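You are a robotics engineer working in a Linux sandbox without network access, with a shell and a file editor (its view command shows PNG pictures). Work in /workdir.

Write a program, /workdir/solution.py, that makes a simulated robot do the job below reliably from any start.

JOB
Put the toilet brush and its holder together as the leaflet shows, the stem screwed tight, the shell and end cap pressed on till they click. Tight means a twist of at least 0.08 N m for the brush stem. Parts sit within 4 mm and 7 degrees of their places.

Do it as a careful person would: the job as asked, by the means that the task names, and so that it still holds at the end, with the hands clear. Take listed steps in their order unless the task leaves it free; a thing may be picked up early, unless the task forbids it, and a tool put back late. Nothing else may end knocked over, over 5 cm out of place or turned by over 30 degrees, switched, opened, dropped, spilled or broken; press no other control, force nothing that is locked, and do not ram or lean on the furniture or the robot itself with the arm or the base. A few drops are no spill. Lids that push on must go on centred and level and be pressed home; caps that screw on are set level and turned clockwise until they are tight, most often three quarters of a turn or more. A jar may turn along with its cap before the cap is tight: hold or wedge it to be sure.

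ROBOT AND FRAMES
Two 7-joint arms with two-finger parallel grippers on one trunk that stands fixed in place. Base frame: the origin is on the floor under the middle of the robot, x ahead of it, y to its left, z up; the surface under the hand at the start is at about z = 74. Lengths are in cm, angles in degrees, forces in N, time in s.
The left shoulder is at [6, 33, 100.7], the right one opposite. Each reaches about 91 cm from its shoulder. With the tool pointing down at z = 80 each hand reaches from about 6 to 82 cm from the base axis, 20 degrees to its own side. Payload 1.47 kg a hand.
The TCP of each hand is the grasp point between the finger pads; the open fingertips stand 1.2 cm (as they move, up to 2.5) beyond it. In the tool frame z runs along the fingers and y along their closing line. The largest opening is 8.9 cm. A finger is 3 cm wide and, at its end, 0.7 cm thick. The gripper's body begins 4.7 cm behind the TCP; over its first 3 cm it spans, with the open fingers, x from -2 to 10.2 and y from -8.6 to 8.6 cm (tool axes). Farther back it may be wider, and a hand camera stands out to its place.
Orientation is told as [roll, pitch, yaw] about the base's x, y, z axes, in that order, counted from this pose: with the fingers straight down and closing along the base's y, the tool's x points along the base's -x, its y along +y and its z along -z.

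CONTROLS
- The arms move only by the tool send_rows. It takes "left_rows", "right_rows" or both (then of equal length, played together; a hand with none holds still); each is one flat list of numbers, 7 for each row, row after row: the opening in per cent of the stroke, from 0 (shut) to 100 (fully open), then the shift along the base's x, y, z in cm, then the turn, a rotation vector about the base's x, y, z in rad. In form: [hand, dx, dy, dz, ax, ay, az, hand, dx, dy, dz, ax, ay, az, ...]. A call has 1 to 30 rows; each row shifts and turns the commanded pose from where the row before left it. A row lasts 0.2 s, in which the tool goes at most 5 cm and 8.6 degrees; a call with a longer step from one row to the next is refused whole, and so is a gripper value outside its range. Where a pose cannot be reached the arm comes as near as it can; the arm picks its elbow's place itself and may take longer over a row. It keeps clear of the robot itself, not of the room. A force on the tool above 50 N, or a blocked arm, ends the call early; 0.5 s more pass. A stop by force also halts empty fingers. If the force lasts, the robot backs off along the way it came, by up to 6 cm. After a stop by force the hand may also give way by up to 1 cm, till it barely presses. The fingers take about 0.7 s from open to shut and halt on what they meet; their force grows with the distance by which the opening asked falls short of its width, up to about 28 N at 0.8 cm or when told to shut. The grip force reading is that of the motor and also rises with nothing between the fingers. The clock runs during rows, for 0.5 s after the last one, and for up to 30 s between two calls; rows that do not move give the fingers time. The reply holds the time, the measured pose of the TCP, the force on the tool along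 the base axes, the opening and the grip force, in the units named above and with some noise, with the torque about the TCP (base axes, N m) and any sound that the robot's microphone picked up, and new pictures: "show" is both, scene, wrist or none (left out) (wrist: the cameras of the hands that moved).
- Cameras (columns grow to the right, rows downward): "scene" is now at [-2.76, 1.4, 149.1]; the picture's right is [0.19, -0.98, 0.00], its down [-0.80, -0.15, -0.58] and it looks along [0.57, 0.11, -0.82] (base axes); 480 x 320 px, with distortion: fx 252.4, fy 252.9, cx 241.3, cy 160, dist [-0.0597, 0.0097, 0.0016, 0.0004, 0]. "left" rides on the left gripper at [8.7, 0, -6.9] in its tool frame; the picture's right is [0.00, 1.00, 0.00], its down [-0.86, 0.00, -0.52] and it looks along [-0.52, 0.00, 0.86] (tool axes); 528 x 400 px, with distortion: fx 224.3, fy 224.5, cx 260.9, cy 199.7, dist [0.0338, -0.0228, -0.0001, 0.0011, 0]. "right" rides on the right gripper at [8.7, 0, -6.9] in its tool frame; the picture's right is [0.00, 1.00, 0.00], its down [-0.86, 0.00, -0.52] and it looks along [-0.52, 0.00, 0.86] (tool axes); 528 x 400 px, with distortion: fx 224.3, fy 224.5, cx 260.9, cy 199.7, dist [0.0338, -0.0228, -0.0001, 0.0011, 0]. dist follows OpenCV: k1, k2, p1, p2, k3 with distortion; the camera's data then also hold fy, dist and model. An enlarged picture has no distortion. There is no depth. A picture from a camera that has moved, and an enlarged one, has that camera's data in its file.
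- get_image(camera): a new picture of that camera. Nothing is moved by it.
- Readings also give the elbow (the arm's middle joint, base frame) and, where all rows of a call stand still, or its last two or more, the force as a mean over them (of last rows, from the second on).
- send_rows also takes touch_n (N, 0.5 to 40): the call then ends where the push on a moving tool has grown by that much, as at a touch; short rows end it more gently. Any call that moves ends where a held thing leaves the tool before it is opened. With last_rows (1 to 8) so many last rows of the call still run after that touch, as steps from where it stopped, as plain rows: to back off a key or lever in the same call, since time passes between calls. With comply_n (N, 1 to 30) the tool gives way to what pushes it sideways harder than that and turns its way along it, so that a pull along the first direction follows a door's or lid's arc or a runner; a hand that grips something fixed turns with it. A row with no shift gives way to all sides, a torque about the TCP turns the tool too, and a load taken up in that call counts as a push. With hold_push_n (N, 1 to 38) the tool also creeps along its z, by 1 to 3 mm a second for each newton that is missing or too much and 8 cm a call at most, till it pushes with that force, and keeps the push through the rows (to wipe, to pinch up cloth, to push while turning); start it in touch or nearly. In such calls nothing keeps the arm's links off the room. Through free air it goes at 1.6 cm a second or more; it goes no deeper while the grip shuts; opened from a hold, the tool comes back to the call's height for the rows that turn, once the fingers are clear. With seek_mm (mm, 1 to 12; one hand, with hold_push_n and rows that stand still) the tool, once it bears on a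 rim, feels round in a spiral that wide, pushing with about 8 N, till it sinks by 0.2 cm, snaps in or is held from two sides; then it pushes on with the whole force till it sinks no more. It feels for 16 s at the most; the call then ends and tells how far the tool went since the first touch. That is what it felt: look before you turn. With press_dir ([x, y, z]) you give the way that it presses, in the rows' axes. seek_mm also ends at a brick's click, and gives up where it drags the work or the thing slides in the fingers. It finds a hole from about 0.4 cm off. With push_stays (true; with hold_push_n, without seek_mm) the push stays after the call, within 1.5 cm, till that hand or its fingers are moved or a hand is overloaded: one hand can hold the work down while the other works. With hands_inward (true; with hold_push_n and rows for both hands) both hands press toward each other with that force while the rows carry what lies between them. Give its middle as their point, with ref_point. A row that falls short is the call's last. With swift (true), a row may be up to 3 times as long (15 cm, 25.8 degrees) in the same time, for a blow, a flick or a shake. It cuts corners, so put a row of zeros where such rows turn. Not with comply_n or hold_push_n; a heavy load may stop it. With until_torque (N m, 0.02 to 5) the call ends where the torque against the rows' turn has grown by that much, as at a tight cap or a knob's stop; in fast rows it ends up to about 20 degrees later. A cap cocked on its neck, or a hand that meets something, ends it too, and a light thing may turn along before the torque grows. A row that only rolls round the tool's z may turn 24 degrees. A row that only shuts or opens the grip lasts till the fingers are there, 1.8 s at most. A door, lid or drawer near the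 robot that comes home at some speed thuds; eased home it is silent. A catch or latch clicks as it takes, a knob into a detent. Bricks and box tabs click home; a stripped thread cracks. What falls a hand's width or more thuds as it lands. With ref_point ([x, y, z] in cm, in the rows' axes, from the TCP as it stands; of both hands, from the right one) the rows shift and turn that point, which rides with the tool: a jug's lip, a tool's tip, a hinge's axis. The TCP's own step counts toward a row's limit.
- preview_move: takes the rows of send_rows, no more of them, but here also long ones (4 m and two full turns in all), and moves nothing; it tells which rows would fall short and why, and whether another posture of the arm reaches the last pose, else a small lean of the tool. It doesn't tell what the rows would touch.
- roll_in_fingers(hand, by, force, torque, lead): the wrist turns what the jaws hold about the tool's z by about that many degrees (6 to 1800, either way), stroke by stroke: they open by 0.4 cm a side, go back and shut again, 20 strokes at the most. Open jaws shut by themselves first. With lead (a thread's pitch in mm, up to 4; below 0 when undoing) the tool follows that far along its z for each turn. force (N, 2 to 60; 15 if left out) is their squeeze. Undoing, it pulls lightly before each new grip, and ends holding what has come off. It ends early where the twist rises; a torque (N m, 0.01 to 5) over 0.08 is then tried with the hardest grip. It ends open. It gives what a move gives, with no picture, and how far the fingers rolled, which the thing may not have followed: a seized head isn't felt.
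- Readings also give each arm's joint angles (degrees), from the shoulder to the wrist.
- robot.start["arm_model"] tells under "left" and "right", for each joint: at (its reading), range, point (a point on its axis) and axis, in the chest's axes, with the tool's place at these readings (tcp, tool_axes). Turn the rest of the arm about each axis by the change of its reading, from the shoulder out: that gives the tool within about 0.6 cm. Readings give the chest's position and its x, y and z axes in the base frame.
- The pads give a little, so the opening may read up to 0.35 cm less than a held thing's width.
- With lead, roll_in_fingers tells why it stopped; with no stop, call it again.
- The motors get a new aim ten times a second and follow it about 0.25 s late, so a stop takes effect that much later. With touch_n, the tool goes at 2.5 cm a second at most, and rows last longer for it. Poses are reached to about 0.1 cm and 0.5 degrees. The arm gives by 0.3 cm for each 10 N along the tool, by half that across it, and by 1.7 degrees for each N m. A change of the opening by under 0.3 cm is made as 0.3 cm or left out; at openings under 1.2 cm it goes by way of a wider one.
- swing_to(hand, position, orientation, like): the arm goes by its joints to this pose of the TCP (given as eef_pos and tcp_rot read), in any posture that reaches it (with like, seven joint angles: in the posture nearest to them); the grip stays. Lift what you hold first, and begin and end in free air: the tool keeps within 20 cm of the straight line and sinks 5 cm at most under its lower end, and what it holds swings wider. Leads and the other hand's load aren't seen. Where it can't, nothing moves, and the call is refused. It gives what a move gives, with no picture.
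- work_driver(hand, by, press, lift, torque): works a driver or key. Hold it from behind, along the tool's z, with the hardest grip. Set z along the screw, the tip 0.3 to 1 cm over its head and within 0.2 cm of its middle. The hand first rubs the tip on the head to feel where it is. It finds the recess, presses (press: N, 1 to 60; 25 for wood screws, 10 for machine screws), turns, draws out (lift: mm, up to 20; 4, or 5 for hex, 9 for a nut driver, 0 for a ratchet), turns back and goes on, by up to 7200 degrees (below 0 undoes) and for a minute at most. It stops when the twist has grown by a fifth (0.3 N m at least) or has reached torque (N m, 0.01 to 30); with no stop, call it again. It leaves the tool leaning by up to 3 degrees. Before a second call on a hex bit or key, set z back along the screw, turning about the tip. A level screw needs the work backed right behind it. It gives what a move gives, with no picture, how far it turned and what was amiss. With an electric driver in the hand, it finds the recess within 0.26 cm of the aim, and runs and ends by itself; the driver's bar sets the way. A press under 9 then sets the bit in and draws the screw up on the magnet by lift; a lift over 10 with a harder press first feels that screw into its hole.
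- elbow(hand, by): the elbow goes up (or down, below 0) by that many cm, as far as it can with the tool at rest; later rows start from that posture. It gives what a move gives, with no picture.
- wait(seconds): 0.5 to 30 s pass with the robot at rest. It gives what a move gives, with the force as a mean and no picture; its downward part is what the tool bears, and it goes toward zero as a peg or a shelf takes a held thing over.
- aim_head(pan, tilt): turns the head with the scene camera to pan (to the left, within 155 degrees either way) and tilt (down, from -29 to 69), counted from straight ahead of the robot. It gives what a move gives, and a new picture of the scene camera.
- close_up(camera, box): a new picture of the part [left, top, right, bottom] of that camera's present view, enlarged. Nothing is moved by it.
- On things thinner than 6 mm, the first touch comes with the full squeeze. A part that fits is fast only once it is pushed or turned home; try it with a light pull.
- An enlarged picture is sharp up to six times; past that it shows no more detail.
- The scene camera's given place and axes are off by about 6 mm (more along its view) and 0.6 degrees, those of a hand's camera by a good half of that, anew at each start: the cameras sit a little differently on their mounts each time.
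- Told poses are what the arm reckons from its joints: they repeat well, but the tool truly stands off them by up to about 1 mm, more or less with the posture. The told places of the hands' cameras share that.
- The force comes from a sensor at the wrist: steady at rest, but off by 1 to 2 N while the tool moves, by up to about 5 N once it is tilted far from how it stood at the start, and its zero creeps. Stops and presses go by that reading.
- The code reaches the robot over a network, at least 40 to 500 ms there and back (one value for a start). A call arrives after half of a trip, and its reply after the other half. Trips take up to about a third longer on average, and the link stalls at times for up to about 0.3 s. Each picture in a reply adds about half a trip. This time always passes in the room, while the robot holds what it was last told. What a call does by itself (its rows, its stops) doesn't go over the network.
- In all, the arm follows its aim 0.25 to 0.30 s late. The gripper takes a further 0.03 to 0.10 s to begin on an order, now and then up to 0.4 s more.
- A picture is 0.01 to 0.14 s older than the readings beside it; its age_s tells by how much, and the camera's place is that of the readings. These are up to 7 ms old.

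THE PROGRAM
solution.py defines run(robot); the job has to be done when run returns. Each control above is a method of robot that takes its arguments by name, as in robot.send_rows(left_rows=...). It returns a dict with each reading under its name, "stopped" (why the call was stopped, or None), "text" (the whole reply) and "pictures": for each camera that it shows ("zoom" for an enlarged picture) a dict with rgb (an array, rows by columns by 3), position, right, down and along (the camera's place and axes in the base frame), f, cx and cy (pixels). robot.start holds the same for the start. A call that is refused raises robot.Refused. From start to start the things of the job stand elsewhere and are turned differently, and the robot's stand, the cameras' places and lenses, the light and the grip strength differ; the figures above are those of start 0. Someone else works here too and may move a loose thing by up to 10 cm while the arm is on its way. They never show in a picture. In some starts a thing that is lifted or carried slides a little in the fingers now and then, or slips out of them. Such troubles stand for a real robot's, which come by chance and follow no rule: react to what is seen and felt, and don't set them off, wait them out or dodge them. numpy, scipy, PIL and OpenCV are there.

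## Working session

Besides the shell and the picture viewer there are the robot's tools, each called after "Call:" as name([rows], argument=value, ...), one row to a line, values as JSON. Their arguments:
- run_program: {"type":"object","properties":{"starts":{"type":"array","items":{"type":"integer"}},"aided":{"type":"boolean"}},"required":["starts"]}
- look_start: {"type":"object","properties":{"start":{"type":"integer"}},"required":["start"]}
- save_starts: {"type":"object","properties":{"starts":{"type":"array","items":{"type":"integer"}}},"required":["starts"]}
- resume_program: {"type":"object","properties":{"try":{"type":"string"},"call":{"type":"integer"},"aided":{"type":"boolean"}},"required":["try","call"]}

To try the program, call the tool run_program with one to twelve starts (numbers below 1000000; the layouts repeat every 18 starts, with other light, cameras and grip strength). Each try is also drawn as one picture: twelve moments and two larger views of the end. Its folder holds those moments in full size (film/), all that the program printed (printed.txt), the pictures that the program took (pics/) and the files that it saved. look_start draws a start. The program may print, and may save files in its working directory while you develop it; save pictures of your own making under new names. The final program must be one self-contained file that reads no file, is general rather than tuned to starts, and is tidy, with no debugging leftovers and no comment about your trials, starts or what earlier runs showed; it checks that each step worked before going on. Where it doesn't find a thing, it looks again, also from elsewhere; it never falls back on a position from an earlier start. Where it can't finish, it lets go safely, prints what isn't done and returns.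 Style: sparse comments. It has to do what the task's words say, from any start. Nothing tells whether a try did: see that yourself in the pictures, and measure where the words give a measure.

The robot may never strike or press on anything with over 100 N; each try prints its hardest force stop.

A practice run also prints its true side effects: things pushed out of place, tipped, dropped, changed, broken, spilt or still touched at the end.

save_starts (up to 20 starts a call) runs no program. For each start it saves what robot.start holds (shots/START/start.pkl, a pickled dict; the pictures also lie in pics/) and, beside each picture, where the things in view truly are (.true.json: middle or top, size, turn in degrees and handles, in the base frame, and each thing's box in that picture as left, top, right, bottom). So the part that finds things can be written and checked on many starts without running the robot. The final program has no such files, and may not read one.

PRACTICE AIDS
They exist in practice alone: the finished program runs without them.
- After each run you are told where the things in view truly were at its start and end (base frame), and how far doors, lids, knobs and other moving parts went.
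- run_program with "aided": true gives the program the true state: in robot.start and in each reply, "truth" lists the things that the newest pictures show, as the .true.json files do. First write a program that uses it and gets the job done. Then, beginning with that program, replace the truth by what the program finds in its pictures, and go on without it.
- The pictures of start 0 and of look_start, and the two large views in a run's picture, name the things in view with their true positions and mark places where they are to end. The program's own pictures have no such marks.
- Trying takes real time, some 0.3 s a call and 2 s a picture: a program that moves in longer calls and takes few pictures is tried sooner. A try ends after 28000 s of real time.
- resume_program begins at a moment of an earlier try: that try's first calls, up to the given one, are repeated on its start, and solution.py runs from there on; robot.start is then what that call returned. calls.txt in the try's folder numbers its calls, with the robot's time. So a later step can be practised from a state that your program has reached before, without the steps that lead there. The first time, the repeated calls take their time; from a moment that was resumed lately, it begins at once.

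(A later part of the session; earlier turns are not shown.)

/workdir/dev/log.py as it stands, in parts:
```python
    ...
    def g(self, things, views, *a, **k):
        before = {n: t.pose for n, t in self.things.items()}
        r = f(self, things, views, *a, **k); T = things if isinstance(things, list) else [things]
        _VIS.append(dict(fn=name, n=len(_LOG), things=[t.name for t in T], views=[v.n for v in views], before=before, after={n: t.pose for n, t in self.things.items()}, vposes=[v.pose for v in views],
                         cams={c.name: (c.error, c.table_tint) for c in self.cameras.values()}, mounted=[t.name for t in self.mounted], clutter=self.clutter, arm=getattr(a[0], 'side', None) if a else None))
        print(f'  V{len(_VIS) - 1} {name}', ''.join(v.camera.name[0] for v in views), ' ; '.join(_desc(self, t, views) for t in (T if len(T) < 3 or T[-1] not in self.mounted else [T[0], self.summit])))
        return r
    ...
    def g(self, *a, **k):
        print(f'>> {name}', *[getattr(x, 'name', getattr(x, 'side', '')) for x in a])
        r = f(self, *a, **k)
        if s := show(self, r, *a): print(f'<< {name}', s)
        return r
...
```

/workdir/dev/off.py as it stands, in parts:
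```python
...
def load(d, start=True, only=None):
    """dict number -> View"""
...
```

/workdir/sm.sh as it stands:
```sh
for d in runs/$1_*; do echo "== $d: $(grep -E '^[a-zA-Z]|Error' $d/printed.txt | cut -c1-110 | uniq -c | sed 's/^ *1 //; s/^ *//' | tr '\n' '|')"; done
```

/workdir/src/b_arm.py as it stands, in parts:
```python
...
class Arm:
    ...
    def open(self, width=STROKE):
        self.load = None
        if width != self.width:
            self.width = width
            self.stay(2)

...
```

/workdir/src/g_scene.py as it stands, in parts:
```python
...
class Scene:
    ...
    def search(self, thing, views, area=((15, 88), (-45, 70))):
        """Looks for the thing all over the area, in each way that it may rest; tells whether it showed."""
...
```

Call:
run_program(starts=[1017,1018,1019,1020,1021,1022,1023,1024,1025], aided=true)

```text
start 1017: the program ran to its end; ended at 599 s after 410 calls; force stops 0; side effects: none; picture: runs/043_start1017/film.png
truly, at the start (base frame, cm): holder foot middle [41.2, 16.5, 74.9], turned 122.0 degrees; drip cup middle [39.5, 50.9, 79.6], turned 122.0 degrees; brush head middle [29.7, 5.8, 80.9], turned 13.0 degrees; splash guard middle [25.7, 54.4, 75.9], turned 177.0 degrees; handle grip middle [57.3, -20.9, 79.0], turned 74.0 degrees; holder shell middle [58.1, 54.6, 77.5], turned -19.0 degrees; brush stem middle [52.8, -17.1, 83.0], turned -91.0 degrees; end cap middle [32.9, 32.4, 75.0], turned 39.0 degrees; cistern block box middle [56.0, -28.5, 78.1], turned -86.0 degrees; brush parts board middle [42.9, -11.4, 75.6], turned -91.0 degrees; brush leaflet middle [73.3, 23.6, 87.3], turned -95.0 degrees; cistern block box middle [65.0, -28.0, 78.1], turned -96.0 degrees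; yellow display tray left inner wall middle [60.5, -38.1, 74.1], turned to 0.0 degrees (shut 90.0, open 0.0); yellow display tray left front ear middle [51.1, -43.9, 74.1], turned to 0.0 degrees (shut 90.0, open 0.0); yellow display tray left wall top middle [60.5, -41.0, 74.1], turned to 0.0 degrees (shut 90.0, open 0.0); yellow display tray left outer wall middle [60.5, -44.0, 74.1], turned to 0.0 degrees (shut 90.0, open 0.0)
truly, at the end (base frame, cm): holder foot middle [41.2, 16.5, 74.9], turned 122.0 degrees; drip cup middle [41.3, 16.5, 81.7], turned 120.0 degrees; brush head middle [41.3, 16.4, 84.2], turned 120.0 degrees; splash guard middle [41.3, 16.4, 87.0], turned 119.0 degrees; handle grip middle [41.3, 16.3, 101.3], turned 73.0 degrees; holder shell middle [41.2, 16.5, 80.1], turned -58.0 degrees; brush stem middle [41.3, 16.4, 98.3], turned -39.0 degrees; end cap middle [41.3, 16.4, 106.6], turned 17.0 degrees; cistern block box middle [56.0, -28.5, 78.1], turned -86.0 degrees; yellow display tray left front ear middle [51.1, -43.9, 74.1], turned to 0.0 degrees (shut 90.0, open 0.0); holder parts board middle [42.3, 50.6, 74.5], turned -79.0 degrees; yellow display tray left inner wall middle [60.5, -38.1, 74.1], turned to 0.0 degrees (shut 90.0, open 0.0); cistern block box middle [65.0, -28.0, 78.1], turned -96.0 degrees; yellow display tray left wall top middle [60.5, -41.0, 74.1], turned to 0.0 degrees (shut 90.0, open 0.0); yellow display tray left outer wall middle [60.5, -44.0, 74.1], turned to 0.0 degrees (shut 90.0, open 0.0); brush parts board middle [42.9, -11.4, 75.6], turned -91.0 degrees
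truly, parts that move: yellow display tray left inner wall turns from 90 (shut) to 0 (open) degrees: 0 at the start, 0 to 0 on the way, 0 at the end; yellow display tray left front ear turns from 90 (shut) to 0 (open) degrees: 0 at the start, 0 to 0 on the way, 0 at the end; yellow display tray left wall top turns from 90 (shut) to 0 (open) degrees: 0 at the start, 0 to 0 on the way, 0 at the end; yellow display tray left outer wall turns from 90 (shut) to 0 (open) degrees: 0 at the start, 0 to 0 on the way, 0 at the end; yellow display tray left back ear turns from 90 (shut) to 0 (open) degrees: 0 at the start, 0 to 0 on the way, 0 at the end

start 1018: the program ran to its end; ended at 806 s after 484 calls; force stops 0; side effects: none; picture: runs/043_start1018/film.png
truly, at the start (base frame, cm): holder foot middle [52.3, 9.0, 74.9], turned -85.0 degrees; drip cup middle [46.7, 36.5, 79.6], turned 100.0 degrees; brush head middle [38.9, 13.9, 80.9], turned -16.0 degrees; splash guard middle [33.5, 24.2, 75.6], turned -91.0 degrees; handle grip middle [63.7, 4.9, 78.2], turned -174.0 degrees; holder shell middle [55.9, 43.8, 77.7], turned -143.0 degrees; brush stem middle [58.0, -19.1, 83.0], turned -85.0 degrees; end cap middle [63.9, -32.2, 75.0], turned -165.0 degrees; holder parts board middle [45.1, 39.7, 74.5], turned -82.0 degrees; brush parts board middle [47.6, -14.6, 75.6], turned -85.0 degrees; cistern block box middle [61.0, -38.5, 78.1], turned -86.0 degrees; brush leaflet middle [77.8, 7.8, 87.3], turned -89.0 degrees; cistern block box middle [70.0, -38.0, 78.1], turned -96.0 degrees; small toilet cleaner bottle middle [66.5, 65.1, 82.9], turned 78.0 degrees
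truly, at the end (base frame, cm): holder foot middle [52.2, 9.3, 74.9], turned -81.0 degrees; drip cup middle [52.2, 9.3, 81.7], turned 98.0 degrees; brush head middle [52.2, 9.3, 84.2], turned -82.0 degrees; splash guard middle [52.2, 9.3, 87.0], turned -82.0 degrees; handle grip middle [52.2, 9.3, 101.3], turned 140.0 degrees; holder shell middle [52.2, 9.3, 80.1], turned 100.0 degrees; brush stem middle [52.2, 9.3, 98.3], turned -6.0 degrees; end cap middle [52.2, 9.3, 106.6], turned 35.0 degrees; cistern block box middle [61.0, -38.5, 78.1], turned -86.0 degrees; bleach ticket middle [53.6, 72.2, 77.1], turned -90.0 degrees; brush parts board middle [47.6, -14.6, 75.6], turned -85.0 degrees
truly, parts that move: yellow display tray left inner wall turns from 90 (shut) to 0 (open) degrees: 0 at the start, 0 to 0 on the way, 0 at the end; yellow display tray left front ear turns from 90 (shut) to 0 (open) degrees: 0 at the start, 0 to 0 on the way, 0 at the end; yellow display tray left wall top turns from 90 (shut) to 0 (open) degrees: 0 at the start, 0 to 0 on the way, 0 at the end; yellow display tray left outer wall turns from 90 (shut) to 0 (open) degrees: 0 at the start, 0 to 0 on the way, 0 at the end; yellow display tray left back ear turns from 90 (shut) to 0 (open) degrees: 0 at the start, 0 to 0 on the way, 0 at the end

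start 1019: the program ran to its end; ended at 617 s after 465 calls; force stops 0; side effects: none; picture: runs/043_start1019/film.png
truly, at the start (base frame, cm): holder foot middle [49.5, 17.7, 74.9], turned 18.0 degrees; drip cup middle [47.1, 45.9, 79.6], turned -81.0 degrees; brush head middle [41.9, 2.3, 80.9], turned 166.0 degrees; splash guard middle [59.9, 51.7, 76.0], turned 36.0 degrees; handle grip middle [36.6, 15.2, 78.2], turned -89.0 degrees; holder shell middle [55.3, 32.3, 77.2], turned 128.0 degrees; brush stem middle [58.5, -19.5, 83.0], turned -90.0 degrees; end cap middle [50.5, -8.5, 75.8], turned 1.0 degrees; brush parts board middle [48.5, -14.0, 75.6], turned -90.0 degrees; holder parts board middle [47.1, 45.9, 74.5], turned -81.0 degrees; cistern block box middle [61.0, -33.5, 78.1], turned -86.0 degrees; brush leaflet middle [77.0, 11.0, 87.3], turned -93.0 degrees; cistern block box middle [70.0, -33.0, 78.1], turned -96.0 degrees
truly, at the end (base frame, cm): holder foot middle [49.4, 17.7, 74.9], turned 20.0 degrees; drip cup middle [49.5, 17.7, 81.7], turned -162.0 degrees; brush head middle [49.5, 17.6, 84.2], turned -162.0 degrees; splash guard middle [49.5, 17.7, 87.0], turned 18.0 degrees; handle grip middle [49.5, 17.7, 101.3], turned -22.0 degrees; holder shell middle [49.4, 17.7, 80.1], turned -161.0 degrees; brush stem middle [49.5, 17.6, 98.3], turned -62.0 degrees; end cap middle [49.5, 17.6, 106.6], turned 21.0 degrees; cistern block box middle [61.0, -33.5, 78.1], turned -86.0 degrees; holder parts board middle [47.1, 45.9, 74.5], turned -81.0 degrees; yellow display tray left front ear middle [56.1, -48.9, 74.1], turned to 0.0 degrees (shut 90.0, open 0.0); brush parts board middle [48.5, -14.0, 75.6],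 turned -90.0 degrees; bleach ticket middle [53.6, 77.2, 77.1], turned -90.0 degrees
truly, parts that move: yellow display tray left front ear turns from 90 (shut) to 0 (open) degrees: 0 at the start, 0 to 0 on the way, 0 at the end; yellow display tray left inner wall turns from 90 (shut) to 0 (open) degrees: 0 at the start, 0 to 0 on the way, 0 at the end; yellow display tray left wall top turns from 90 (shut) to 0 (open) degrees: 0 at the start, 0 to 0 on the way, 0 at the end; yellow display tray front wall turns from 90 (shut) to 0 (open) degrees: 0 at the start, 0 to 0 on the way, 0 at the end; yellow display tray left outer wall turns from 90 (shut) to 0 (open) degrees: 0 at the start, 0 to 0 on the way, 0 at the end; yellow display tray left back ear turns from 90 (shut) to 0 (open) degrees: 0 at the start, 0 to 0 on the way, 0 at the end

start 1020: the program ran to its end; ended at 644 s after 421 calls; force stops 1, the hardest at 50 N; side effects: none; picture: runs/043_start1020/film.png
truly, at the start (base frame, cm): holder foot middle [48.5, 15.3, 74.9], turned -134.0 degrees; drip cup middle [45.2, 42.7, 79.6], turned -20.0 degrees; brush head middle [41.4, 1.3, 75.0], turned 17.0 degrees; splash guard middle [51.0, 52.5, 76.0], turned 1.0 degrees; handle grip middle [53.8, -21.6, 79.0], turned -81.0 degrees; holder shell middle [31.6, 28.2, 76.9], turned -160.0 degrees; brush stem middle [49.6, -23.8, 83.0], turned -93.0 degrees; end cap middle [32.3, 17.3, 75.0], turned 84.0 degrees; brush parts board middle [39.9, -17.7, 75.6], turned -93.0 degrees; cistern block box middle [56.0, -33.5, 78.1], turned -86.0 degrees; brush leaflet middle [73.3, 17.3, 87.3], turned -90.0 degrees; cistern block box middle [65.0, -33.0, 78.1], turned -96.0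 degrees; holder parts board middle [41.2, 45.3, 74.5], turned -94.0 degrees; yellow display tray left inner wall middle [60.5, -43.1, 74.1], turned to 0.0 degrees (shut 90.0, open 0.0); yellow display tray left front ear middle [51.1, -48.9, 74.1], turned to 0.0 degrees (shut 90.0, open 0.0); yellow display tray left wall top middle [60.5, -46.0, 74.1], turned to 0.0 degrees (shut 90.0, open 0.0)
truly, at the end (base frame, cm): holder foot middle [48.1, 15.0, 74.9], turned -133.0 degrees; drip cup middle [48.1, 14.9, 81.7], turned 46.0 degrees; brush head middle [48.1, 14.9, 84.2], turned -134.0 degrees; splash guard middle [48.1, 15.0, 87.0], turned 45.0 degrees; handle grip middle [48.1, 14.9, 101.3], turned -104.0 degrees; holder shell middle [48.1, 15.0, 80.1], turned 47.0 degrees; brush stem middle [48.1, 14.9, 98.3], turned -48.0 degrees; end cap middle [48.1, 14.9, 106.6], turned 109.0 degrees; cistern block box middle [56.0, -33.5, 78.1], turned -86.0 degrees; brush parts board middle [39.9, -17.7, 75.6], turned -93.0 degrees; yellow display tray left front ear middle [51.1, -48.9, 74.1], turned to 0.0 degrees (shut 90.0, open 0.0); holder parts board middle [41.2, 45.3, 74.5], turned -94.0 degrees; bleach ticket middle [48.6, 77.2, 77.1], turned -90.0 degrees; cistern block box middle [65.0, -33.0, 78.1], turned -96.0 degrees; small toilet cleaner bottle middle [61.5, 70.1, 82.9], turned 78.0 degrees; yellow display tray left inner wall middle [60.5, -43.1, 74.1], turned to 0.0 degrees (shut 90.0, open 0.0)
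truly, parts that move: yellow display tray left inner wall turns from 90 (shut) to 0 (open) degrees: 0 at the start, 0 to 0 on the way, 0 at the end; yellow display tray left front ear turns from 90 (shut) to 0 (open) degrees: 0 at the start, 0 to 0 on the way, 0 at the end; yellow display tray left wall top turns from 90 (shut) to 0 (open) degrees: 0 at the start, 0 to 0 on the way, 0 at the end; yellow display tray left outer wall turns from 90 (shut) to 0 (open) degrees: 0 at the start, 0 to 0 on the way, 0 at the end; yellow display tray left back ear turns from 90 (shut) to 0 (open) degrees: 0 at the start, 0 to 0 on the way, 0 at the end

start 1021: the program ran to its end; ended at 728 s after 451 calls; force stops 0; side effects: none; picture: runs/043_start1021/film.png
truly, at the start (base frame, cm): holder foot middle [49.5, 22.5, 74.9], turned 1.0 degrees; drip cup middle [38.8, 52.1, 79.6], turned -92.0 degrees; brush head middle [39.5, 7.9, 80.9], turned 49.0 degrees; splash guard middle [32.9, 34.4, 75.2], turned 33.0 degrees; handle grip middle [49.7, 6.9, 78.2], turned -68.0 degrees; holder shell middle [54.8, 50.5, 77.6], turned 74.0 degrees; brush stem middle [55.6, -18.6, 83.0], turned -89.0 degrees; end cap middle [59.5, 2.1, 75.0], turned -98.0 degrees; brush parts board middle [45.5, -13.3, 75.6], turned -89.0 degrees; cistern block box middle [56.0, -28.5, 78.1], turned -86.0 degrees; holder parts board middle [38.8, 52.1, 74.5], turned -92.0 degrees; brush leaflet middle [74.5, 21.1, 87.3], turned -85.0 degrees; cistern block box middle [65.0, -28.0, 78.1], turned -96.0 degrees
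truly, at the end (base frame, cm): holder foot middle [49.5, 22.6, 74.9], turned 1.0 degrees; drip cup middle [49.4, 22.5, 81.7], turned 179.0 degrees; brush head middle [49.4, 22.5, 84.2], turned -1.0 degrees; splash guard middle [49.4, 22.5, 87.0], turned -2.0 degrees; handle grip middle [49.4, 22.5, 101.3], turned 18.0 degrees; holder shell middle [49.5, 22.6, 80.1], turned -179.0 degrees; brush stem middle [49.4, 22.5, 98.3], turned 29.0 degrees; end cap middle [49.4, 22.5, 106.6], turned -52.0 degrees; cistern block box middle [56.0, -28.5, 78.1], turned -86.0 degrees; holder parts board middle [38.8, 52.1, 74.5], turned -92.0 degrees; yellow display tray left front ear middle [51.1, -43.9, 74.1], turned to 0.0 degrees (shut 90.0, open 0.0); yellow display tray left inner wall middle [60.5, -38.1, 74.1], turned to 0.0 degrees (shut 90.0, open 0.0); cistern block box middle [65.0, -28.0, 78.1], turned -96.0 degrees; brush parts board middle [45.5, -13.3, 75.6], turned -89.0 degrees; yellow display tray left wall top middle [60.5, -41.0, 74.1], turned to 0.0 degrees (shut 90.0, open 0.0); yellow display tray left outer wall middle [60.5, -44.0, 74.1], turned to 0.0 degrees (shut 90.0, open 0.0)
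truly, parts that move: yellow display tray left inner wall turns from 90 (shut) to 0 (open) degrees: 0 at the start, 0 to 0 on the way, 0 at the end; yellow display tray left front ear turns from 90 (shut) to 0 (open) degrees: 0 at the start, 0 to 0 on the way, 0 at the end; yellow display tray left wall top turns from 90 (shut) to 0 (open) degrees: 0 at the start, 0 to 0 on the way, 0 at the end; yellow display tray left outer wall turns from 90 (shut) to 0 (open) degrees: 0 at the start, 0 to 0 on the way, 0 at the end; yellow display tray front wall turns from 90 (shut) to 0 (open) degrees: 0 at the start, 0 to 0 on the way, 0 at the end; yellow display tray left back ear turns from 90 (shut) to 0 (open) degrees: 0 at the start, 0 to 0 on the way, 0 at the end

start 1022: the program ran to its end; ended at 682 s after 510 calls; force stops 0; side effects: none; picture: runs/043_start1022/film.png
truly, at the start (base frame, cm): holder foot middle [52.6, 6.6, 74.9], turned 97.0 degrees; drip cup middle [48.3, 44.8, 79.6], turned 48.0 degrees; brush head middle [40.1, -32.5, 81.0], turned -51.0 degrees; splash guard middle [59.9, 40.1, 76.0], turned 84.0 degrees; handle grip middle [48.9, -24.3, 79.0], turned -80.0 degrees; holder shell middle [48.4, 21.7, 76.9], turned 123.0 degrees; brush stem middle [56.0, -23.4, 83.0], turned -100.0 degrees; end cap middle [66.9, -17.5, 75.0], turned 70.0 degrees; cistern block box middle [61.0, -38.5, 78.1], turned -86.0 degrees; brush parts board middle [47.1, -16.3, 75.6], turned -100.0 degrees; cistern block box middle [70.0, -38.0, 78.1], turned -96.0 degrees; yellow display tray left front ear middle [56.1, -53.9, 74.1], turned to 0.0 degrees (shut 90.0, open 0.0); brush leaflet middle [77.1, 15.6, 87.3], turned -90.0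 degrees; yellow display tray left inner wall middle [65.5, -48.1, 74.1], turned to 0.0 degrees (shut 90.0, open 0.0); yellow display tray left wall top middle [65.5, -51.0, 74.1], turned to 0.0 degrees (shut 90.0, open 0.0); yellow display tray left outer wall middle [65.5, -54.0, 74.1], turned to 0.0 degrees (shut 90.0, open 0.0)
truly, at the end (base frame, cm): holder foot middle [52.4, 6.8, 74.9], turned 100.0 degrees; drip cup middle [52.4, 6.8, 81.7], turned -82.0 degrees; brush head middle [52.5, 6.7, 84.2], turned -81.0 degrees; splash guard middle [52.5, 6.7, 87.0], turned 99.0 degrees; handle grip middle [52.5, 6.7, 101.3], turned -57.0 degrees; holder shell middle [52.4, 6.8, 80.1], turned 100.0 degrees; brush stem middle [52.5, 6.7, 98.3], turned -55.0 degrees; end cap middle [52.5, 6.7, 106.6], turned 85.0 degrees; cistern block box middle [61.0, -38.5, 78.1], turned -86.0 degrees; bleach ticket middle [53.6, 72.2, 77.1], turned -90.0 degrees; brush parts board middle [47.1, -16.3, 75.6], turned -100.0 degrees; holder parts board middle [45.6, 41.9, 74.5], turned -93.0 degrees
truly, parts that move: yellow display tray left front ear turns from 90 (shut) to 0 (open) degrees: 0 at the start, 0 to 0 on the way, 0 at the end; yellow display tray left inner wall turns from 90 (shut) to 0 (open) degrees: 0 at the start, 0 to 0 on the way, 0 at the end; yellow display tray left wall top turns from 90 (shut) to 0 (open) degrees: 0 at the start, 0 to 0 on the way, 0 at the end; yellow display tray left outer wall turns from 90 (shut) to 0 (open) degrees: 0 at the start, 0 to 0 on the way, 0 at the end; yellow display tray left back ear turns from 90 (shut) to 0 (open) degrees: 0 at the start, 0 to 0 on the way, 0 at the end

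start 1023: the program ran to its end; ended at 2504 s after 1459 calls; force stops 0; side effects: none; picture: runs/043_start1023/film.png
truly, at the start (base frame, cm): holder foot middle [53.9, 23.2, 74.9], turned -26.0 degrees; drip cup middle [52.0, 50.7, 79.6], turned -41.0 degrees; brush head middle [78.3, -4.0, 80.9], turned 86.0 degrees; splash guard middle [48.3, 36.1, 75.2], turned -2.0 degrees; handle grip middle [38.5, -7.1, 79.0], turned -24.0 degrees; holder shell middle [69.1, 57.1, 77.1], turned -173.0 degrees; brush stem middle [58.7, -12.6, 83.0], turned -97.0 degrees; end cap middle [62.7, 10.1, 75.0], turned 77.0 degrees; brush parts board middle [49.4, -5.9, 75.6], turned -97.0 degrees; brush leaflet middle [82.2, 25.4, 87.3], turned -91.0 degrees; cistern block box middle [66.0, -28.5, 78.1], turned -86.0 degrees; holder parts board middle [49.9, 52.7, 74.5], turned -95.0 degrees; cistern block box middle [75.0, -28.0, 78.1], turned -96.0 degrees
truly, at the end (base frame, cm): holder foot middle [53.5, 23.3, 74.9], turned -23.0 degrees; drip cup middle [50.9, 15.3, 77.8], turned -16.0 degrees; brush head middle [50.1, 12.0, 77.6], turned -17.0 degrees; splash guard middle [48.8, 7.8, 77.0], turned -16.0 degrees; handle grip middle [38.5, -7.1, 79.0], turned -24.0 degrees; holder shell middle [51.5, 16.9, 78.1], turned -17.0 degrees; brush stem middle [45.9, -1.4, 76.2], turned -32.0 degrees; end cap middle [62.7, 10.1, 75.0], turned 77.0 degrees; holder parts board middle [49.9, 52.7, 74.5], turned -95.0 degrees; cistern block box middle [66.0, -28.5, 78.1], turned -86.0 degrees; yellow display tray left front ear middle [61.1, -43.9, 74.1], turned to 0.0 degrees (shut 90.0, open 0.0)
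truly, parts that move: yellow display tray left front ear turns from 90 (shut) to 0 (open) degrees: 0 at the start, 0 to 0 on the way, 0 at the end; yellow display tray left inner wall turns from 90 (shut) to 0 (open) degrees: 0 at the start, 0 to 0 on the way, 0 at the end; yellow display tray left wall top turns from 90 (shut) to 0 (open) degrees: 0 at the start, 0 to 0 on the way, 0 at the end; yellow display tray left outer wall turns from 90 (shut) to 0 (open) degrees: 0 at the start, 0 to 0 on the way, 0 at the end; yellow display tray left back ear turns from 90 (shut) to 0 (open) degrees: 0 at the start, 0 to 0 on the way, 0 at the end; yellow display tray front wall turns from 90 (shut) to 0 (open) degrees: 0 at the start, 0 to 0 on the way, 0 at the end

start 1024: the program ran to its end; ended at 696 s after 506 calls; force stops 0; side effects: none; picture: runs/043_start1024/film.png
truly, at the start (base frame, cm): holder foot middle [47.6, 12.7, 74.9], turned -162.0 degrees; drip cup middle [43.4, 43.0, 79.6], turned 138.0 degrees; brush head middle [26.4, 2.5, 80.9], turned 157.0 degrees; splash guard middle [36.7, 27.1, 75.2], turned -41.0 degrees; handle grip middle [35.9, 12.7, 78.2], turned 22.0 degrees; holder shell middle [62.5, 48.0, 77.3], turned 49.0 degrees; brush stem middle [50.5, -21.4, 83.0], turned -92.0 degrees; end cap middle [42.0, -2.9, 75.0], turned -77.0 degrees; brush parts board middle [40.6, -15.6, 75.6], turned -92.0 degrees; cistern block box middle [56.0, -33.5, 78.1], turned -86.0 degrees; cistern block box middle [65.0, -33.0, 78.1], turned -96.0 degrees; brush leaflet middle [70.4, 11.5, 87.3], turned -89.0 degrees; holder parts board middle [43.5, 46.3, 74.5], turned -91.0 degrees; yellow display tray left inner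 wall middle [60.5, -43.1, 74.1], turned to 0.0 degrees (shut 90.0, open 0.0); yellow display tray left front ear middle [51.1, -48.9, 74.1], turned to 0.0 degrees (shut 90.0, open 0.0); yellow display tray left wall top middle [60.5, -46.0, 74.1], turned to 0.0 degrees (shut 90.0, open 0.0)
truly, at the end (base frame, cm): holder foot middle [47.8, 13.0, 74.9], turned -158.0 degrees; drip cup middle [47.8, 13.0, 81.7], turned -160.0 degrees; brush head middle [47.7, 13.0, 84.2], turned -159.0 degrees; splash guard middle [47.8, 13.0, 87.0], turned 20.0 degrees; handle grip middle [47.7, 13.0, 101.3], turned -68.0 degrees; holder shell middle [47.8, 13.0, 80.1], turned -159.0 degrees; brush stem middle [47.7, 13.0, 98.3], turned -40.0 degrees; end cap middle [47.7, 13.0, 106.6], turned -8.0 degrees; cistern block box middle [56.0, -33.5, 78.1], turned -86.0 degrees; yellow display tray left front ear middle [51.1, -48.9, 74.1], turned to 0.0 degrees (shut 90.0, open 0.0); holder parts board middle [43.5, 46.3, 74.5], turned -91.0 degrees; brush parts board middle [40.6, -15.6, 75.6], turned -92.0 degrees; bleach ticket middle [48.6, 77.2, 77.1], turned -90.0 degrees; cistern block box middle [65.0, -33.0, 78.1], turned -96.0 degrees; small toilet cleaner bottle middle [61.5, 70.1, 82.9], turned 78.0 degrees; yellow display tray left inner wall middle [60.5, -43.1, 74.1], turned to 0.0 degrees (shut 90.0, open 0.0)
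truly, parts that move: yellow display tray left inner wall turns from 90 (shut) to 0 (open) degrees: 0 at the start, 0 to 0 on the way, 0 at the end; yellow display tray left front ear turns from 90 (shut) to 0 (open) degrees: 0 at the start, 0 to 0 on the way, 0 at the end; yellow display tray left wall top turns from 90 (shut) to 0 (open) degrees: 0 at the start, 0 to 0 on the way, 0 at the end; yellow display tray left outer wall turns from 90 (shut) to 0 (open) degrees: 0 at the start, 0 to 0 on the way, 0 at the end; yellow display tray left back ear turns from 90 (shut) to 0 (open) degrees: 0 at the start, 0 to 0 on the way, 0 at the end

start 1025: the program ran to its end; ended at 713 s after 401 calls; force stops 0; side effects: none; picture: runs/043_start1025/film.png
truly, at the start (base frame, cm): holder foot middle [50.3, 8.9, 74.9], turned 172.0 degrees; drip cup middle [48.1, 36.0, 79.6], turned 144.0 degrees; brush head middle [57.1, -0.8, 80.9], turned -72.0 degrees; splash guard middle [35.4, 21.8, 75.2], turned -10.0 degrees; handle grip middle [66.5, -21.1, 78.2], turned 48.0 degrees; holder shell middle [52.3, 23.8, 76.9], turned -7.0 degrees; brush stem middle [51.3, -27.0, 83.0], turned -88.0 degrees; end cap middle [33.0, -3.0, 75.0], turned -2.0 degrees; cistern block box middle [56.0, -38.5, 78.1], turned -86.0 degrees; cistern block box middle [65.0, -38.0, 78.1], turned -96.0 degrees; brush parts board middle [41.0, -21.9, 75.6], turned -88.0 degrees; yellow display tray left inner wall middle [60.5, -48.1, 74.1], turned to 0.0 degrees (shut 90.0, open 0.0); brush leaflet middle [73.9, 9.2, 87.3], turned -100.0 degrees; yellow display tray left wall top middle [60.5, -51.0, 74.1], turned to 0.0 degrees (shut 90.0, open 0.0); yellow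 display tray left front ear middle [51.1, -53.9, 74.1], turned to 0.0 degrees (shut 90.0, open 0.0); yellow display tray left outer wall middle [60.5, -54.0, 74.1], turned to 0.0 degrees (shut 90.0, open 0.0)
truly, at the end (base frame, cm): holder foot middle [50.2, 8.7, 74.9], turned 173.0 degrees; drip cup middle [50.3, 8.8, 81.7], turned 171.0 degrees; brush head middle [50.4, 8.7, 84.2], turned -8.0 degrees; splash guard middle [50.4, 8.8, 87.0], turned -9.0 degrees; handle grip middle [50.4, 8.7, 101.3], turned 115.0 degrees; holder shell middle [50.2, 8.7, 80.1], turned -7.0 degrees; brush stem middle [50.4, 8.7, 98.3], turned -43.0 degrees; end cap middle [50.4, 8.7, 106.6], turned 1.0 degrees; cistern block box middle [56.0, -38.5, 78.1], turned -86.0 degrees; brush parts board middle [41.0, -21.9, 75.6], turned -88.0 degrees; bleach ticket middle [48.6, 72.2, 77.1], turned -90.0 degrees; toilet cleaner ticket middle [53.4, 72.2, 77.1], turned -90.0 degrees; small toilet cleaner bottle middle [61.6, 65.1, 82.9], turned 78.0 degrees; cistern block box middle [65.0, -38.0, 78.1], turned -96.0 degrees; yellow display tray left front ear middle [51.1, -53.9, 74.1], turned to 0.0 degrees (shut 90.0, open 0.0); small floor cleaner bottle middle [61.6, 74.0, 82.9], turned -100.0 degrees
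truly, parts that move: yellow display tray left inner wall turns from 90 (shut) to 0 (open) degrees: 0 at the start, 0 to 0 on the way, 0 at the end; yellow display tray left wall top turns from 90 (shut) to 0 (open) degrees: 0 at the start, 0 to 0 on the way, 0 at the end; yellow display tray left front ear turns from 90 (shut) to 0 (open) degrees: 0 at the start, 0 to 0 on the way, 0 at the end; yellow display tray left outer wall turns from 90 (shut) to 0 (open) degrees: 0 at the start, 0 to 0 on the way, 0 at the end; yellow display tray left back ear turns from 90 (shut) to 0 (open) degrees: 0 at the start, 0 to 0 on the way, 0 at the end
```

```bash
cd /workdir; bash sm.sh 043; python3 dev/odd.py 043 | sed 's/| [0-9]* press:d\? \(grip\|cap\) moved [^|]*//g' | cut -c1-420
```

```text
== runs/043_start1017: The brush and its holder are put together.|cpu 65 calls 410|
== runs/043_start1018: stem: it is not tight yet|The brush and its holder are put together.|cpu 94 calls 484|
== runs/043_start1019: stem: it is not as it was|2 stem: no hand can bring it to its place|The brush and its holder are put together.|cpu 90 calls 465|
== runs/043_start1020: The brush and its holder are put together.|cpu 75 calls 421|
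== runs/043_start1021: cup: it slipped out of the fingers|The brush and its holder are put together.|cpu 74 calls 451|
== runs/043_start1022: guard: it does not sit in its place|stem: it is not tight yet|cap: it is not where it was seen|The brush and its holder are put together.|cpu 75 calls 510|
== runs/043_start1023: guard: the fingers did not get hold of it|4 guard: it is not where it was seen|guard: the fingers did not get hold of it|6 guard: the holder is nowhere to be seen|stem: the guard could not be put in its place|11 stem: the holder is nowhere to be seen|Stopped: the stem could not be put in its place.|Not done. These are not in their places: shell, cup, guard, stem, grip, cap.|cpu 495 calls 1459|
== runs/043_start1024: stem: it is not tight yet|The brush and its holder are put together.|cpu 77 calls 506|
== runs/043_start1025: The brush and its holder are put together.|cpu 65 calls 401|
043_start1017 327 press: grip moved brush stem [0.1 0.7 0. ] -2 
043_start1018 277 screw: stem moved lash guard [0.1 0.3 0.7] 42 | 311 take:guard moved brush stem [1.5 0.3 0. ] 2 | 321 take:guard moved brush stem [-1.7 -0.3  0. ] 0
043_start1019 436 press:d cap moved andle grip [0.  0.9 0. ] 0 
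043_start1020 286 STOP | 286 screw: stem moved brush head [-0.5 -0.3  0.7] -2 | 290 screw: stem moved brush head [-0.1 -0.1 -0.7] -1 | 290 screw: stem moved lash guard [-0.6 -0.2  0. ] -2 
043_start1021 
043_start1022 251 screw: stem moved lash guard [-0.2  0.   0.7] 27 | 290 take:guard moved brush stem [-1.  -0.1  0. ] 2 | 325 take:guard moved brush stem [1.  0.2 0. ] 1
043_start1023 289 screw: stem moved lash guard [-0.1  0.1  0.7] 61 | 318 take:guard moved brush head [-0.2  0.9  0.1] 4 | 318 take:guard moved brush stem [ 0.1  2.9 -0.1] 0 | 325 take:guard moved brush stem [-0.9  0.1  0.1] -1 | 359 take:guard moved brush head [ 0.3 -1.2  0. ] 0 | 359 take:guard moved brush stem [ 2.1 -4.1  0.1] 1 | 364 attempt:guard moved brush stem [-1.5  1.2 -0.1] 0
043_start1024 293 screw: stem moved lash guard [0.  0.1 0.7] 49
043_start1025 68 take:shell moved drip cup [0.2 1.1 0. ] 12
```

```bash
cd /workdir && cat > dev/rolls.py <<'E'
import pickle, sys, glob, re, numpy as np
for d in sorted(sum((glob.glob(f'runs/{a}*') for a in sys.argv[1:]), [])):
    try: L = pickle.load(open(f'{d}/log.pkl', 'rb'))
    except Exception: continue
    txt = {int(m[1]): l for l in open(f'{d}/printed.txt') if (m := re.match(r' #(\d+) t\d+ roll', l))}
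    out = []
    for e in L:
        if e[1] != 'roll_in_fingers': continue
        s = e[2]['hand']; r = e[3]; b = L[e[0] - 2][3]
        T = {t['name']: t for t in r.get('truth', [])}; g, c = T.get('splash guard'), T.get('drip cup')
        if not out: out.append(f"{s[0]} off {(np.array(b[s + '_eef_pos'][:2]) - c['centre'][:2]).round(2) if c else ''} z{b[s + '_eef_pos'][2]:.1f} F{np.round(b[s + '_ft_force'], 0)}")
        m = re.search(r'(\d+) degrees', txt[e[0]])
        out.append(f"{m[1] if m else '?'}/{r['time_s'] - b['time_s']:.0f}s" + ('POP' if g and g['centre'][2] > 87.3 else '') + ('STOP' if 'force' in (e[6] or '') else ''))
    if out: print(d[5:].replace('start', ''), *out)
E
python3 dev/rolls.py 037 038 04; grep -E ' roll' runs/043_start1020/printed.txt | cut -c1-420
```

```text
037_187 l off [ 0.24 -0.19] z106.4 F[-1.  0.  0.] ?/28s ?/36s ?/24s
037_188 l off [0.08 0.26] z106.6 F[-0. -1.  1.] ?/28s ?/35sPOP ?/15s
037_189 r off [-0.02 -0.06] z106.4 F[0. 0. 1.] ?/28s ?/39s ?/26s
037_190 l off [-0.14  0.17] z106.3 F[-0.  0.  4.] ?/28s ?/37s ?/25s
037_191 l off [-0.23 -0.22] z106.4 F[0. 0. 1.] ?/28sPOP ?/28s ?/24s
037_193 l off [-0.13 -0.13] z106.5 F[ 0. -0.  1.] ?/28s ?/36s ?/24s
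037_195 l off [0.   0.08] z106.5 F[-0. -0.  1.] ?/28s ?/36s ?/23s
038_181 l off [-0.07  0.21] z106.5 F[ 0. -1.  0.] ?/28s ?/38s ?/24s
038_184 l off [ 0.11 -0.14] z106.3 F[-0. -0.  0.] ?/28s ?/37s ?/24s
038_187 l off [-0.03 -0.11] z106.5 F[-0.  0.  0.] ?/28s ?/36s ?/24s
038_190 l off [ 0.01 -0.07] z106.3 F[0. 0. 0.] ?/28s ?/37s ?/24s
038_192 l off [ 0.1  -0.02] z106.3 F[0. 0. 0.] ?/28s ?/37s ?/24s
038_196 r off [-0.01 -0.02] z106.4 F[1. 1. 1.] ?/28s ?/36sPOP ?/15s
038_197 r off [-0.06 -0.13] z106.6 F[ 0. -0.  0.] ?/28s ?/38s ?/25sPOP
040_1010 l off [-0.03  0.  ] z106.5 F[-0.  0.  1.] ?/28s ?/37sPOP ?/15s
040_1012 l off [0.23 0.09] z106.7 F[0. 0. 0.] ?/28s ?/36sPOP ?/14s
042_1010 l off [-0.06 -0.04] z106.6 F[-1.  0.  0.] ?/28s ?/37sPOP ?/14s
043_1017 r off [ 0.15 -0.02] z106.4 F[-0. -0.  0.] ?/28s ?/37s ?/24s
043_1018 l off [ 0.25 -0.4 ] z106.6 F[-0.  0.  1.] ?/28sPOP ?/28s ?/25s
043_1019 l off [ 0.1  -0.17] z106.4 F[0. 1. 5.] ?/28s ?/36s ?/23s
043_1020 l off [-0.03  0.15] z106.5 F[-0.  0.  1.] ?/29s ?/37s ?/6sSTOP ?/23s
043_1021 l off [-0.19  0.05] z106.4 F[ 1. -0. -0.] ?/28s ?/37s ?/25s
043_1022 r off [-0.09  0.09] z106.5 F[-0.  0.  1.] ?/28s ?/37sPOP ?/15s
043_1023 l off [ 0.05 -0.1 ] z106.5 F[-0. -0.  1.] ?/28s ?/38s ?/26sPOP
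043_1024 r off [-0.07 -0.06] z106.4 F[ 0. -0.  0.] ?/29s ?/36sPOP ?/15s
043_1025 r off [0.14 0.18] z106.6 F[-0.  1.  0.] ?/28s ?/38s ?/26s
 #278 t422 roll L {'by': 480, 'lead': 1, 'torque': 0.11} [48.61, 15.15, 106.32] [-0.3, 0.0, 29.3] F [-0.5, -0.2, 0.0] op 1.88 fingers rolled: 480.0 | strokes: 4
 #282 t459 roll L {'by': 480, 'lead': 1, 'torque': 0.11} [48.66, 15.13, 106.28] [0.1, 1.0, 89.2] F [-0.2, 0.1, 0.3] op 1.88 fingers rolled: 480.0 | strokes: 4
 #286 t465 roll L {'by': 480, 'lead': 1, 'torque': 0.11} [48.62, 15.28, 106.25] [-0.5, 0.3, 30.5] F [-0.2, 0.3, 0.2] op 1.2 stops so far: 1, the hardest at 50 N | stopped: the force on the tool passed its limit at 50 N (the readings are from after the stop); the commanded pose is now the measured one | fingers rolled: 40.0 | strokes: 1
 #290 t488 roll L {'by': 480, 'lead': 1, 'torque': 0.11} [48.62, 15.32, 106.22] [0.6, -0.4, -154.8] F [-0.2, -0.1, 0.4] op 1.88 stops so far: 1, the hardest at 50 N | fingers rolled: 46.0 | strokes: 2 | stopped: the twist at the wrist rose to the torque asked for
```

```bash
cd /workdir && awk '/ #286 /,/ #366 /' runs/043_start1023/printed.txt | grep -v ' pic ' | cut -c1-175 | head -60
```

```text
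  V43 measure lrs foot [53.9  23.14 75.04] l0 e1.04/1.15 err[-0.  -0.1  0.1] ; head [53.85 23.08 84.29] l1 e0.86/1.00 err[-0.1 -0.   0.1]
 #289 t572 roll L {'by': 480, 'lead': 1, 'torque': 0.11} [53.96, 23.01, 106.26] [-0.6, -0.7, -146.9] F [0.2, -0.3, 0.1] op 1.87 fingers rolled: 123.0 | strokes: 4 | stopped: t
 #290 t573 send2 L  [53.97, 23.01, 106.26] [-0.6, -0.7, -146.9] F [0.3, -0.2, 0.0] op 3.17 
 #291 t576 send7 L  [54.07, 23.03, 111.26] [-0.6, -0.7, -146.9] F [0.2, -0.4, -0.3] op 3.17 
 #292 t578 swin L  [48.15, 45.72, 114.75] [0.7, -12.5, -106.2] F [0.2, -0.4, -0.2] op 3.17 
 #293 t580 swin L  [34.05, 60.15, 119.11] [0.3, -24.1, -67.8] F [-0.1, -0.3, -0.5] op 3.17 
 #294 t584 send7 L  [33.98, 60.19, 113.1] [0.1, -23.7, -67.9] F [0.2, -0.4, -0.3] op 3.17 
 #295 t585 send2 L  [34.02, 60.2, 113.1] [-0.3, -23.6, -68.0] F [0.2, -0.5, -0.3] op 8.88 
  V44 measure lrs foot [53.65 23.19 75.02] l0 e1.01/1.10 err[ 0.1 -0.1  0.1] ; head [53.73 23.17 84.23] l1 e0.63/0.75 err[ 0.1 -0.   0. ]
  V45 measure lrs foot [53.64 23.19 75.  ] l0 e0.95/1.09 err[ 0.1 -0.1  0.1] ; head [53.72 23.17 84.23] l1 e0.75/0.95 err[ 0.1 -0.   0. ]
>> attempt guard
  V46 measure lrs foot [53.64 23.18 74.99] l0 e1.01/1.11 err[ 0.1 -0.1  0.1] ; head [53.7  23.17 84.2 ] l1 e0.74/0.93 err[ 0.1 -0.  -0. ]
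  V47 measure lrs grip [38.47 -7.22 79.14] l0 e1.15/1.18 err[-0.  -0.1  0.1] ; cap [62.77  9.98 75.02] l1 e1.07/1.12 err[ 0.1 -0.1  0. ] ; stem [53.79 23.13 98.34] l0 e1.12/1.
  V48 measure lrs guard [53.7  23.18 87.14] l0 e0.22/0.23 err[ 0.  -0.  -0.6]
  V49 measure lrs guard [53.79 23.11 87.82] l0 e1.03/1.06 err[ 0.1 -0.1  0.1] ; head [53.67 23.14 84.2 ] l1 e0.87/1.06 err[ 0.1 -0.1 -0. ]
>> take guard 
 #314 t601 send2 L  [34.02, 60.2, 113.1] [-0.3, -23.6, -68.0] F [0.2, -0.5, -0.4] op 5.21 
 #315 t604 send8 L  [34.07, 60.23, 125.05] [-0.3, -23.6, -67.9] F [0.4, -0.5, -0.6] op 5.21 
 #316 t606 swin L  [33.64, 46.58, 136.73] [10.0, 4.7, -124.1] F [0.4, -0.4, -0.5] op 5.21 
 #317 t608 swin L  [44.64, 38.25, 131.65] [-6.7, 0.1, -177.1] F [0.1, -0.3, -0.4] op 5.21 
 #318 t610 swin L  [56.57, 18.99, 100.79] [-0.3, -44.9, 123.8] F [-0.2, -0.2, 0.1] op 5.21 
 #319 t612 send7 L  [56.42, 18.95, 94.97] [-0.4, -44.7, 124.0] F [-0.3, -0.2, 0.3] op 5.21 
  V50 measure lrs guard [53.65 23.76 88.16] l0 e0.63/0.65 err[-0.1 -0.9  0.5]
 #323 t616 send2 L  [56.03, 19.42, 95.1] [1.1, -45.2, 116.9] F [-0.2, -0.2, 0.3] op 5.21 
 #324 t620 send18 L {'touch_n': 6} [53.96, 23.09, 90.99] [0.6, -44.6, 117.3] F [-0.1, -0.1, 0.4] op 5.21 
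 #325 t622 send2 L  [54.0, 23.08, 91.23] [0.2, -44.5, 117.9] F [0.4, 0.2, 6.2] op 2.45 
 #326 t624 send2 L  [54.0, 23.08, 91.23] [0.3, -44.5, 117.8] F [-0.4, -0.1, 0.3] op 5.21 
 #327 t625 send2 L  [53.94, 23.15, 90.66] [0.1, -44.9, 117.9] F [-0.1, -0.2, 0.4] op 5.21 
 #328 t628 send7 L  [56.01, 19.39, 95.19] [0.7, -45.0, 117.0] F [-0.2, -0.1, 0.4] op 5.21 
guard: the fingers did not get hold of it
>> attempt guard
 #329 t631 send8 L  [55.97, 19.36, 107.17] [0.8, -44.6, 117.0] F [-0.3, -0.2, 0.5] op 5.21 
 #330 t633 swin L  [44.83, 39.61, 132.1] [-11.9, -1.3, 172.4] F [0.1, -0.3, 0.2] op 5.21 
 #331 t635 swin L  [35.4, 48.88, 131.85] [7.1, 6.9, -128.7] F [0.3, -0.5, -0.2] op 5.21 
 #332 t637 swin L  [33.99, 60.23, 113.09] [-0.1, -24.0, -68.1] F [0.2, -0.4, -0.4] op 5.21 
 #333 t638 send2 L  [34.05, 60.08, 113.1] [-0.1, -24.0, -67.7] F [0.5, -0.5, -0.5] op 5.21 
 #334 t640 send2 L  [34.05, 60.09, 113.1] [-0.1, -24.0, -67.6] F [0.5, -0.5, -0.5] op 8.88 
  V51 measure lrs foot [53.63 23.19 74.96] l0 e1.01/1.10 err[ 0.1 -0.1  0.1] ; head [53.67 23.19 84.22] l0 e0.16/0.28 err[ 0.3 -1.  -0.1]
  V52 measure lrs grip [38.44 -7.33 79.13] l0 e1.15/1.18 err[-0.1 -0.2  0.1] ; cap [62.65  9.83 75.05] l1 e1.06/1.10 err[-0.  -0.3  0.1] ; stem [53.79 23.13 98.34] l0 e0.21/0.
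  V53 measure lrs stem [53.79 23.13 98.34] l0 e0.15/0.18 err[ 0.8 -3.2  0. ]
  V54 search lrslrslrs stem [ 86.91 -36.75  83.54] l4 e0.47/0.51 err[ 33.9 -63.  -14.8]
  V55 measure lrs guard [53.27 24.6  87.8 ] l0 e1.04/1.07 err[ 0.1 -0.1  0.1]
>> take guard 
 #356 t673 send2 L  [34.05, 60.09, 113.1] [-0.1, -24.0, -67.6] F [0.4, -0.5, -0.5] op 5.21 
 #357 t676 swin L  [43.56, 52.86, 107.28] [8.9, -13.5, -121.8] F [0.3, -0.5, -0.5] op 5.21 
 #358 t678 swin L  [51.17, 39.59, 101.2] [6.7, -2.4, 176.4] F [-0.2, -0.6, 0.0] op 5.21 
 #359 t680 swin L  [53.18, 24.7, 96.38] [-0.2, 0.2, 118.8] F [0.3, -0.3, -0.2] op 5.21 
 #360 t682 send2 L  [53.34, 24.59, 96.35] [-0.1, 0.2, 118.8] F [0.3, -0.2, 0.0] op 5.21 
  V56 measure lrs guard [53.27 24.6  87.8 ] l0 e0.12/0.13 err[-1.1  1.9  0.1]
guard: it is not where it was seen
>> attempt guard
 #364 t686 swin L  [51.31, 39.66, 101.25] [7.1, -2.1, 176.5] F [0.4, -0.3, -0.2] op 5.21 
 #365 t689 swin L  [43.6, 52.82, 107.27] [9.2, -13.7, -122.0] F [0.2, -0.4, -0.3] op 5.21 
 #366 t691 swin L  [34.0, 60.18, 113.09] [0.1, -23.9, -67.9] F [0.4, -0.3, -0.6] op 5.21 
```

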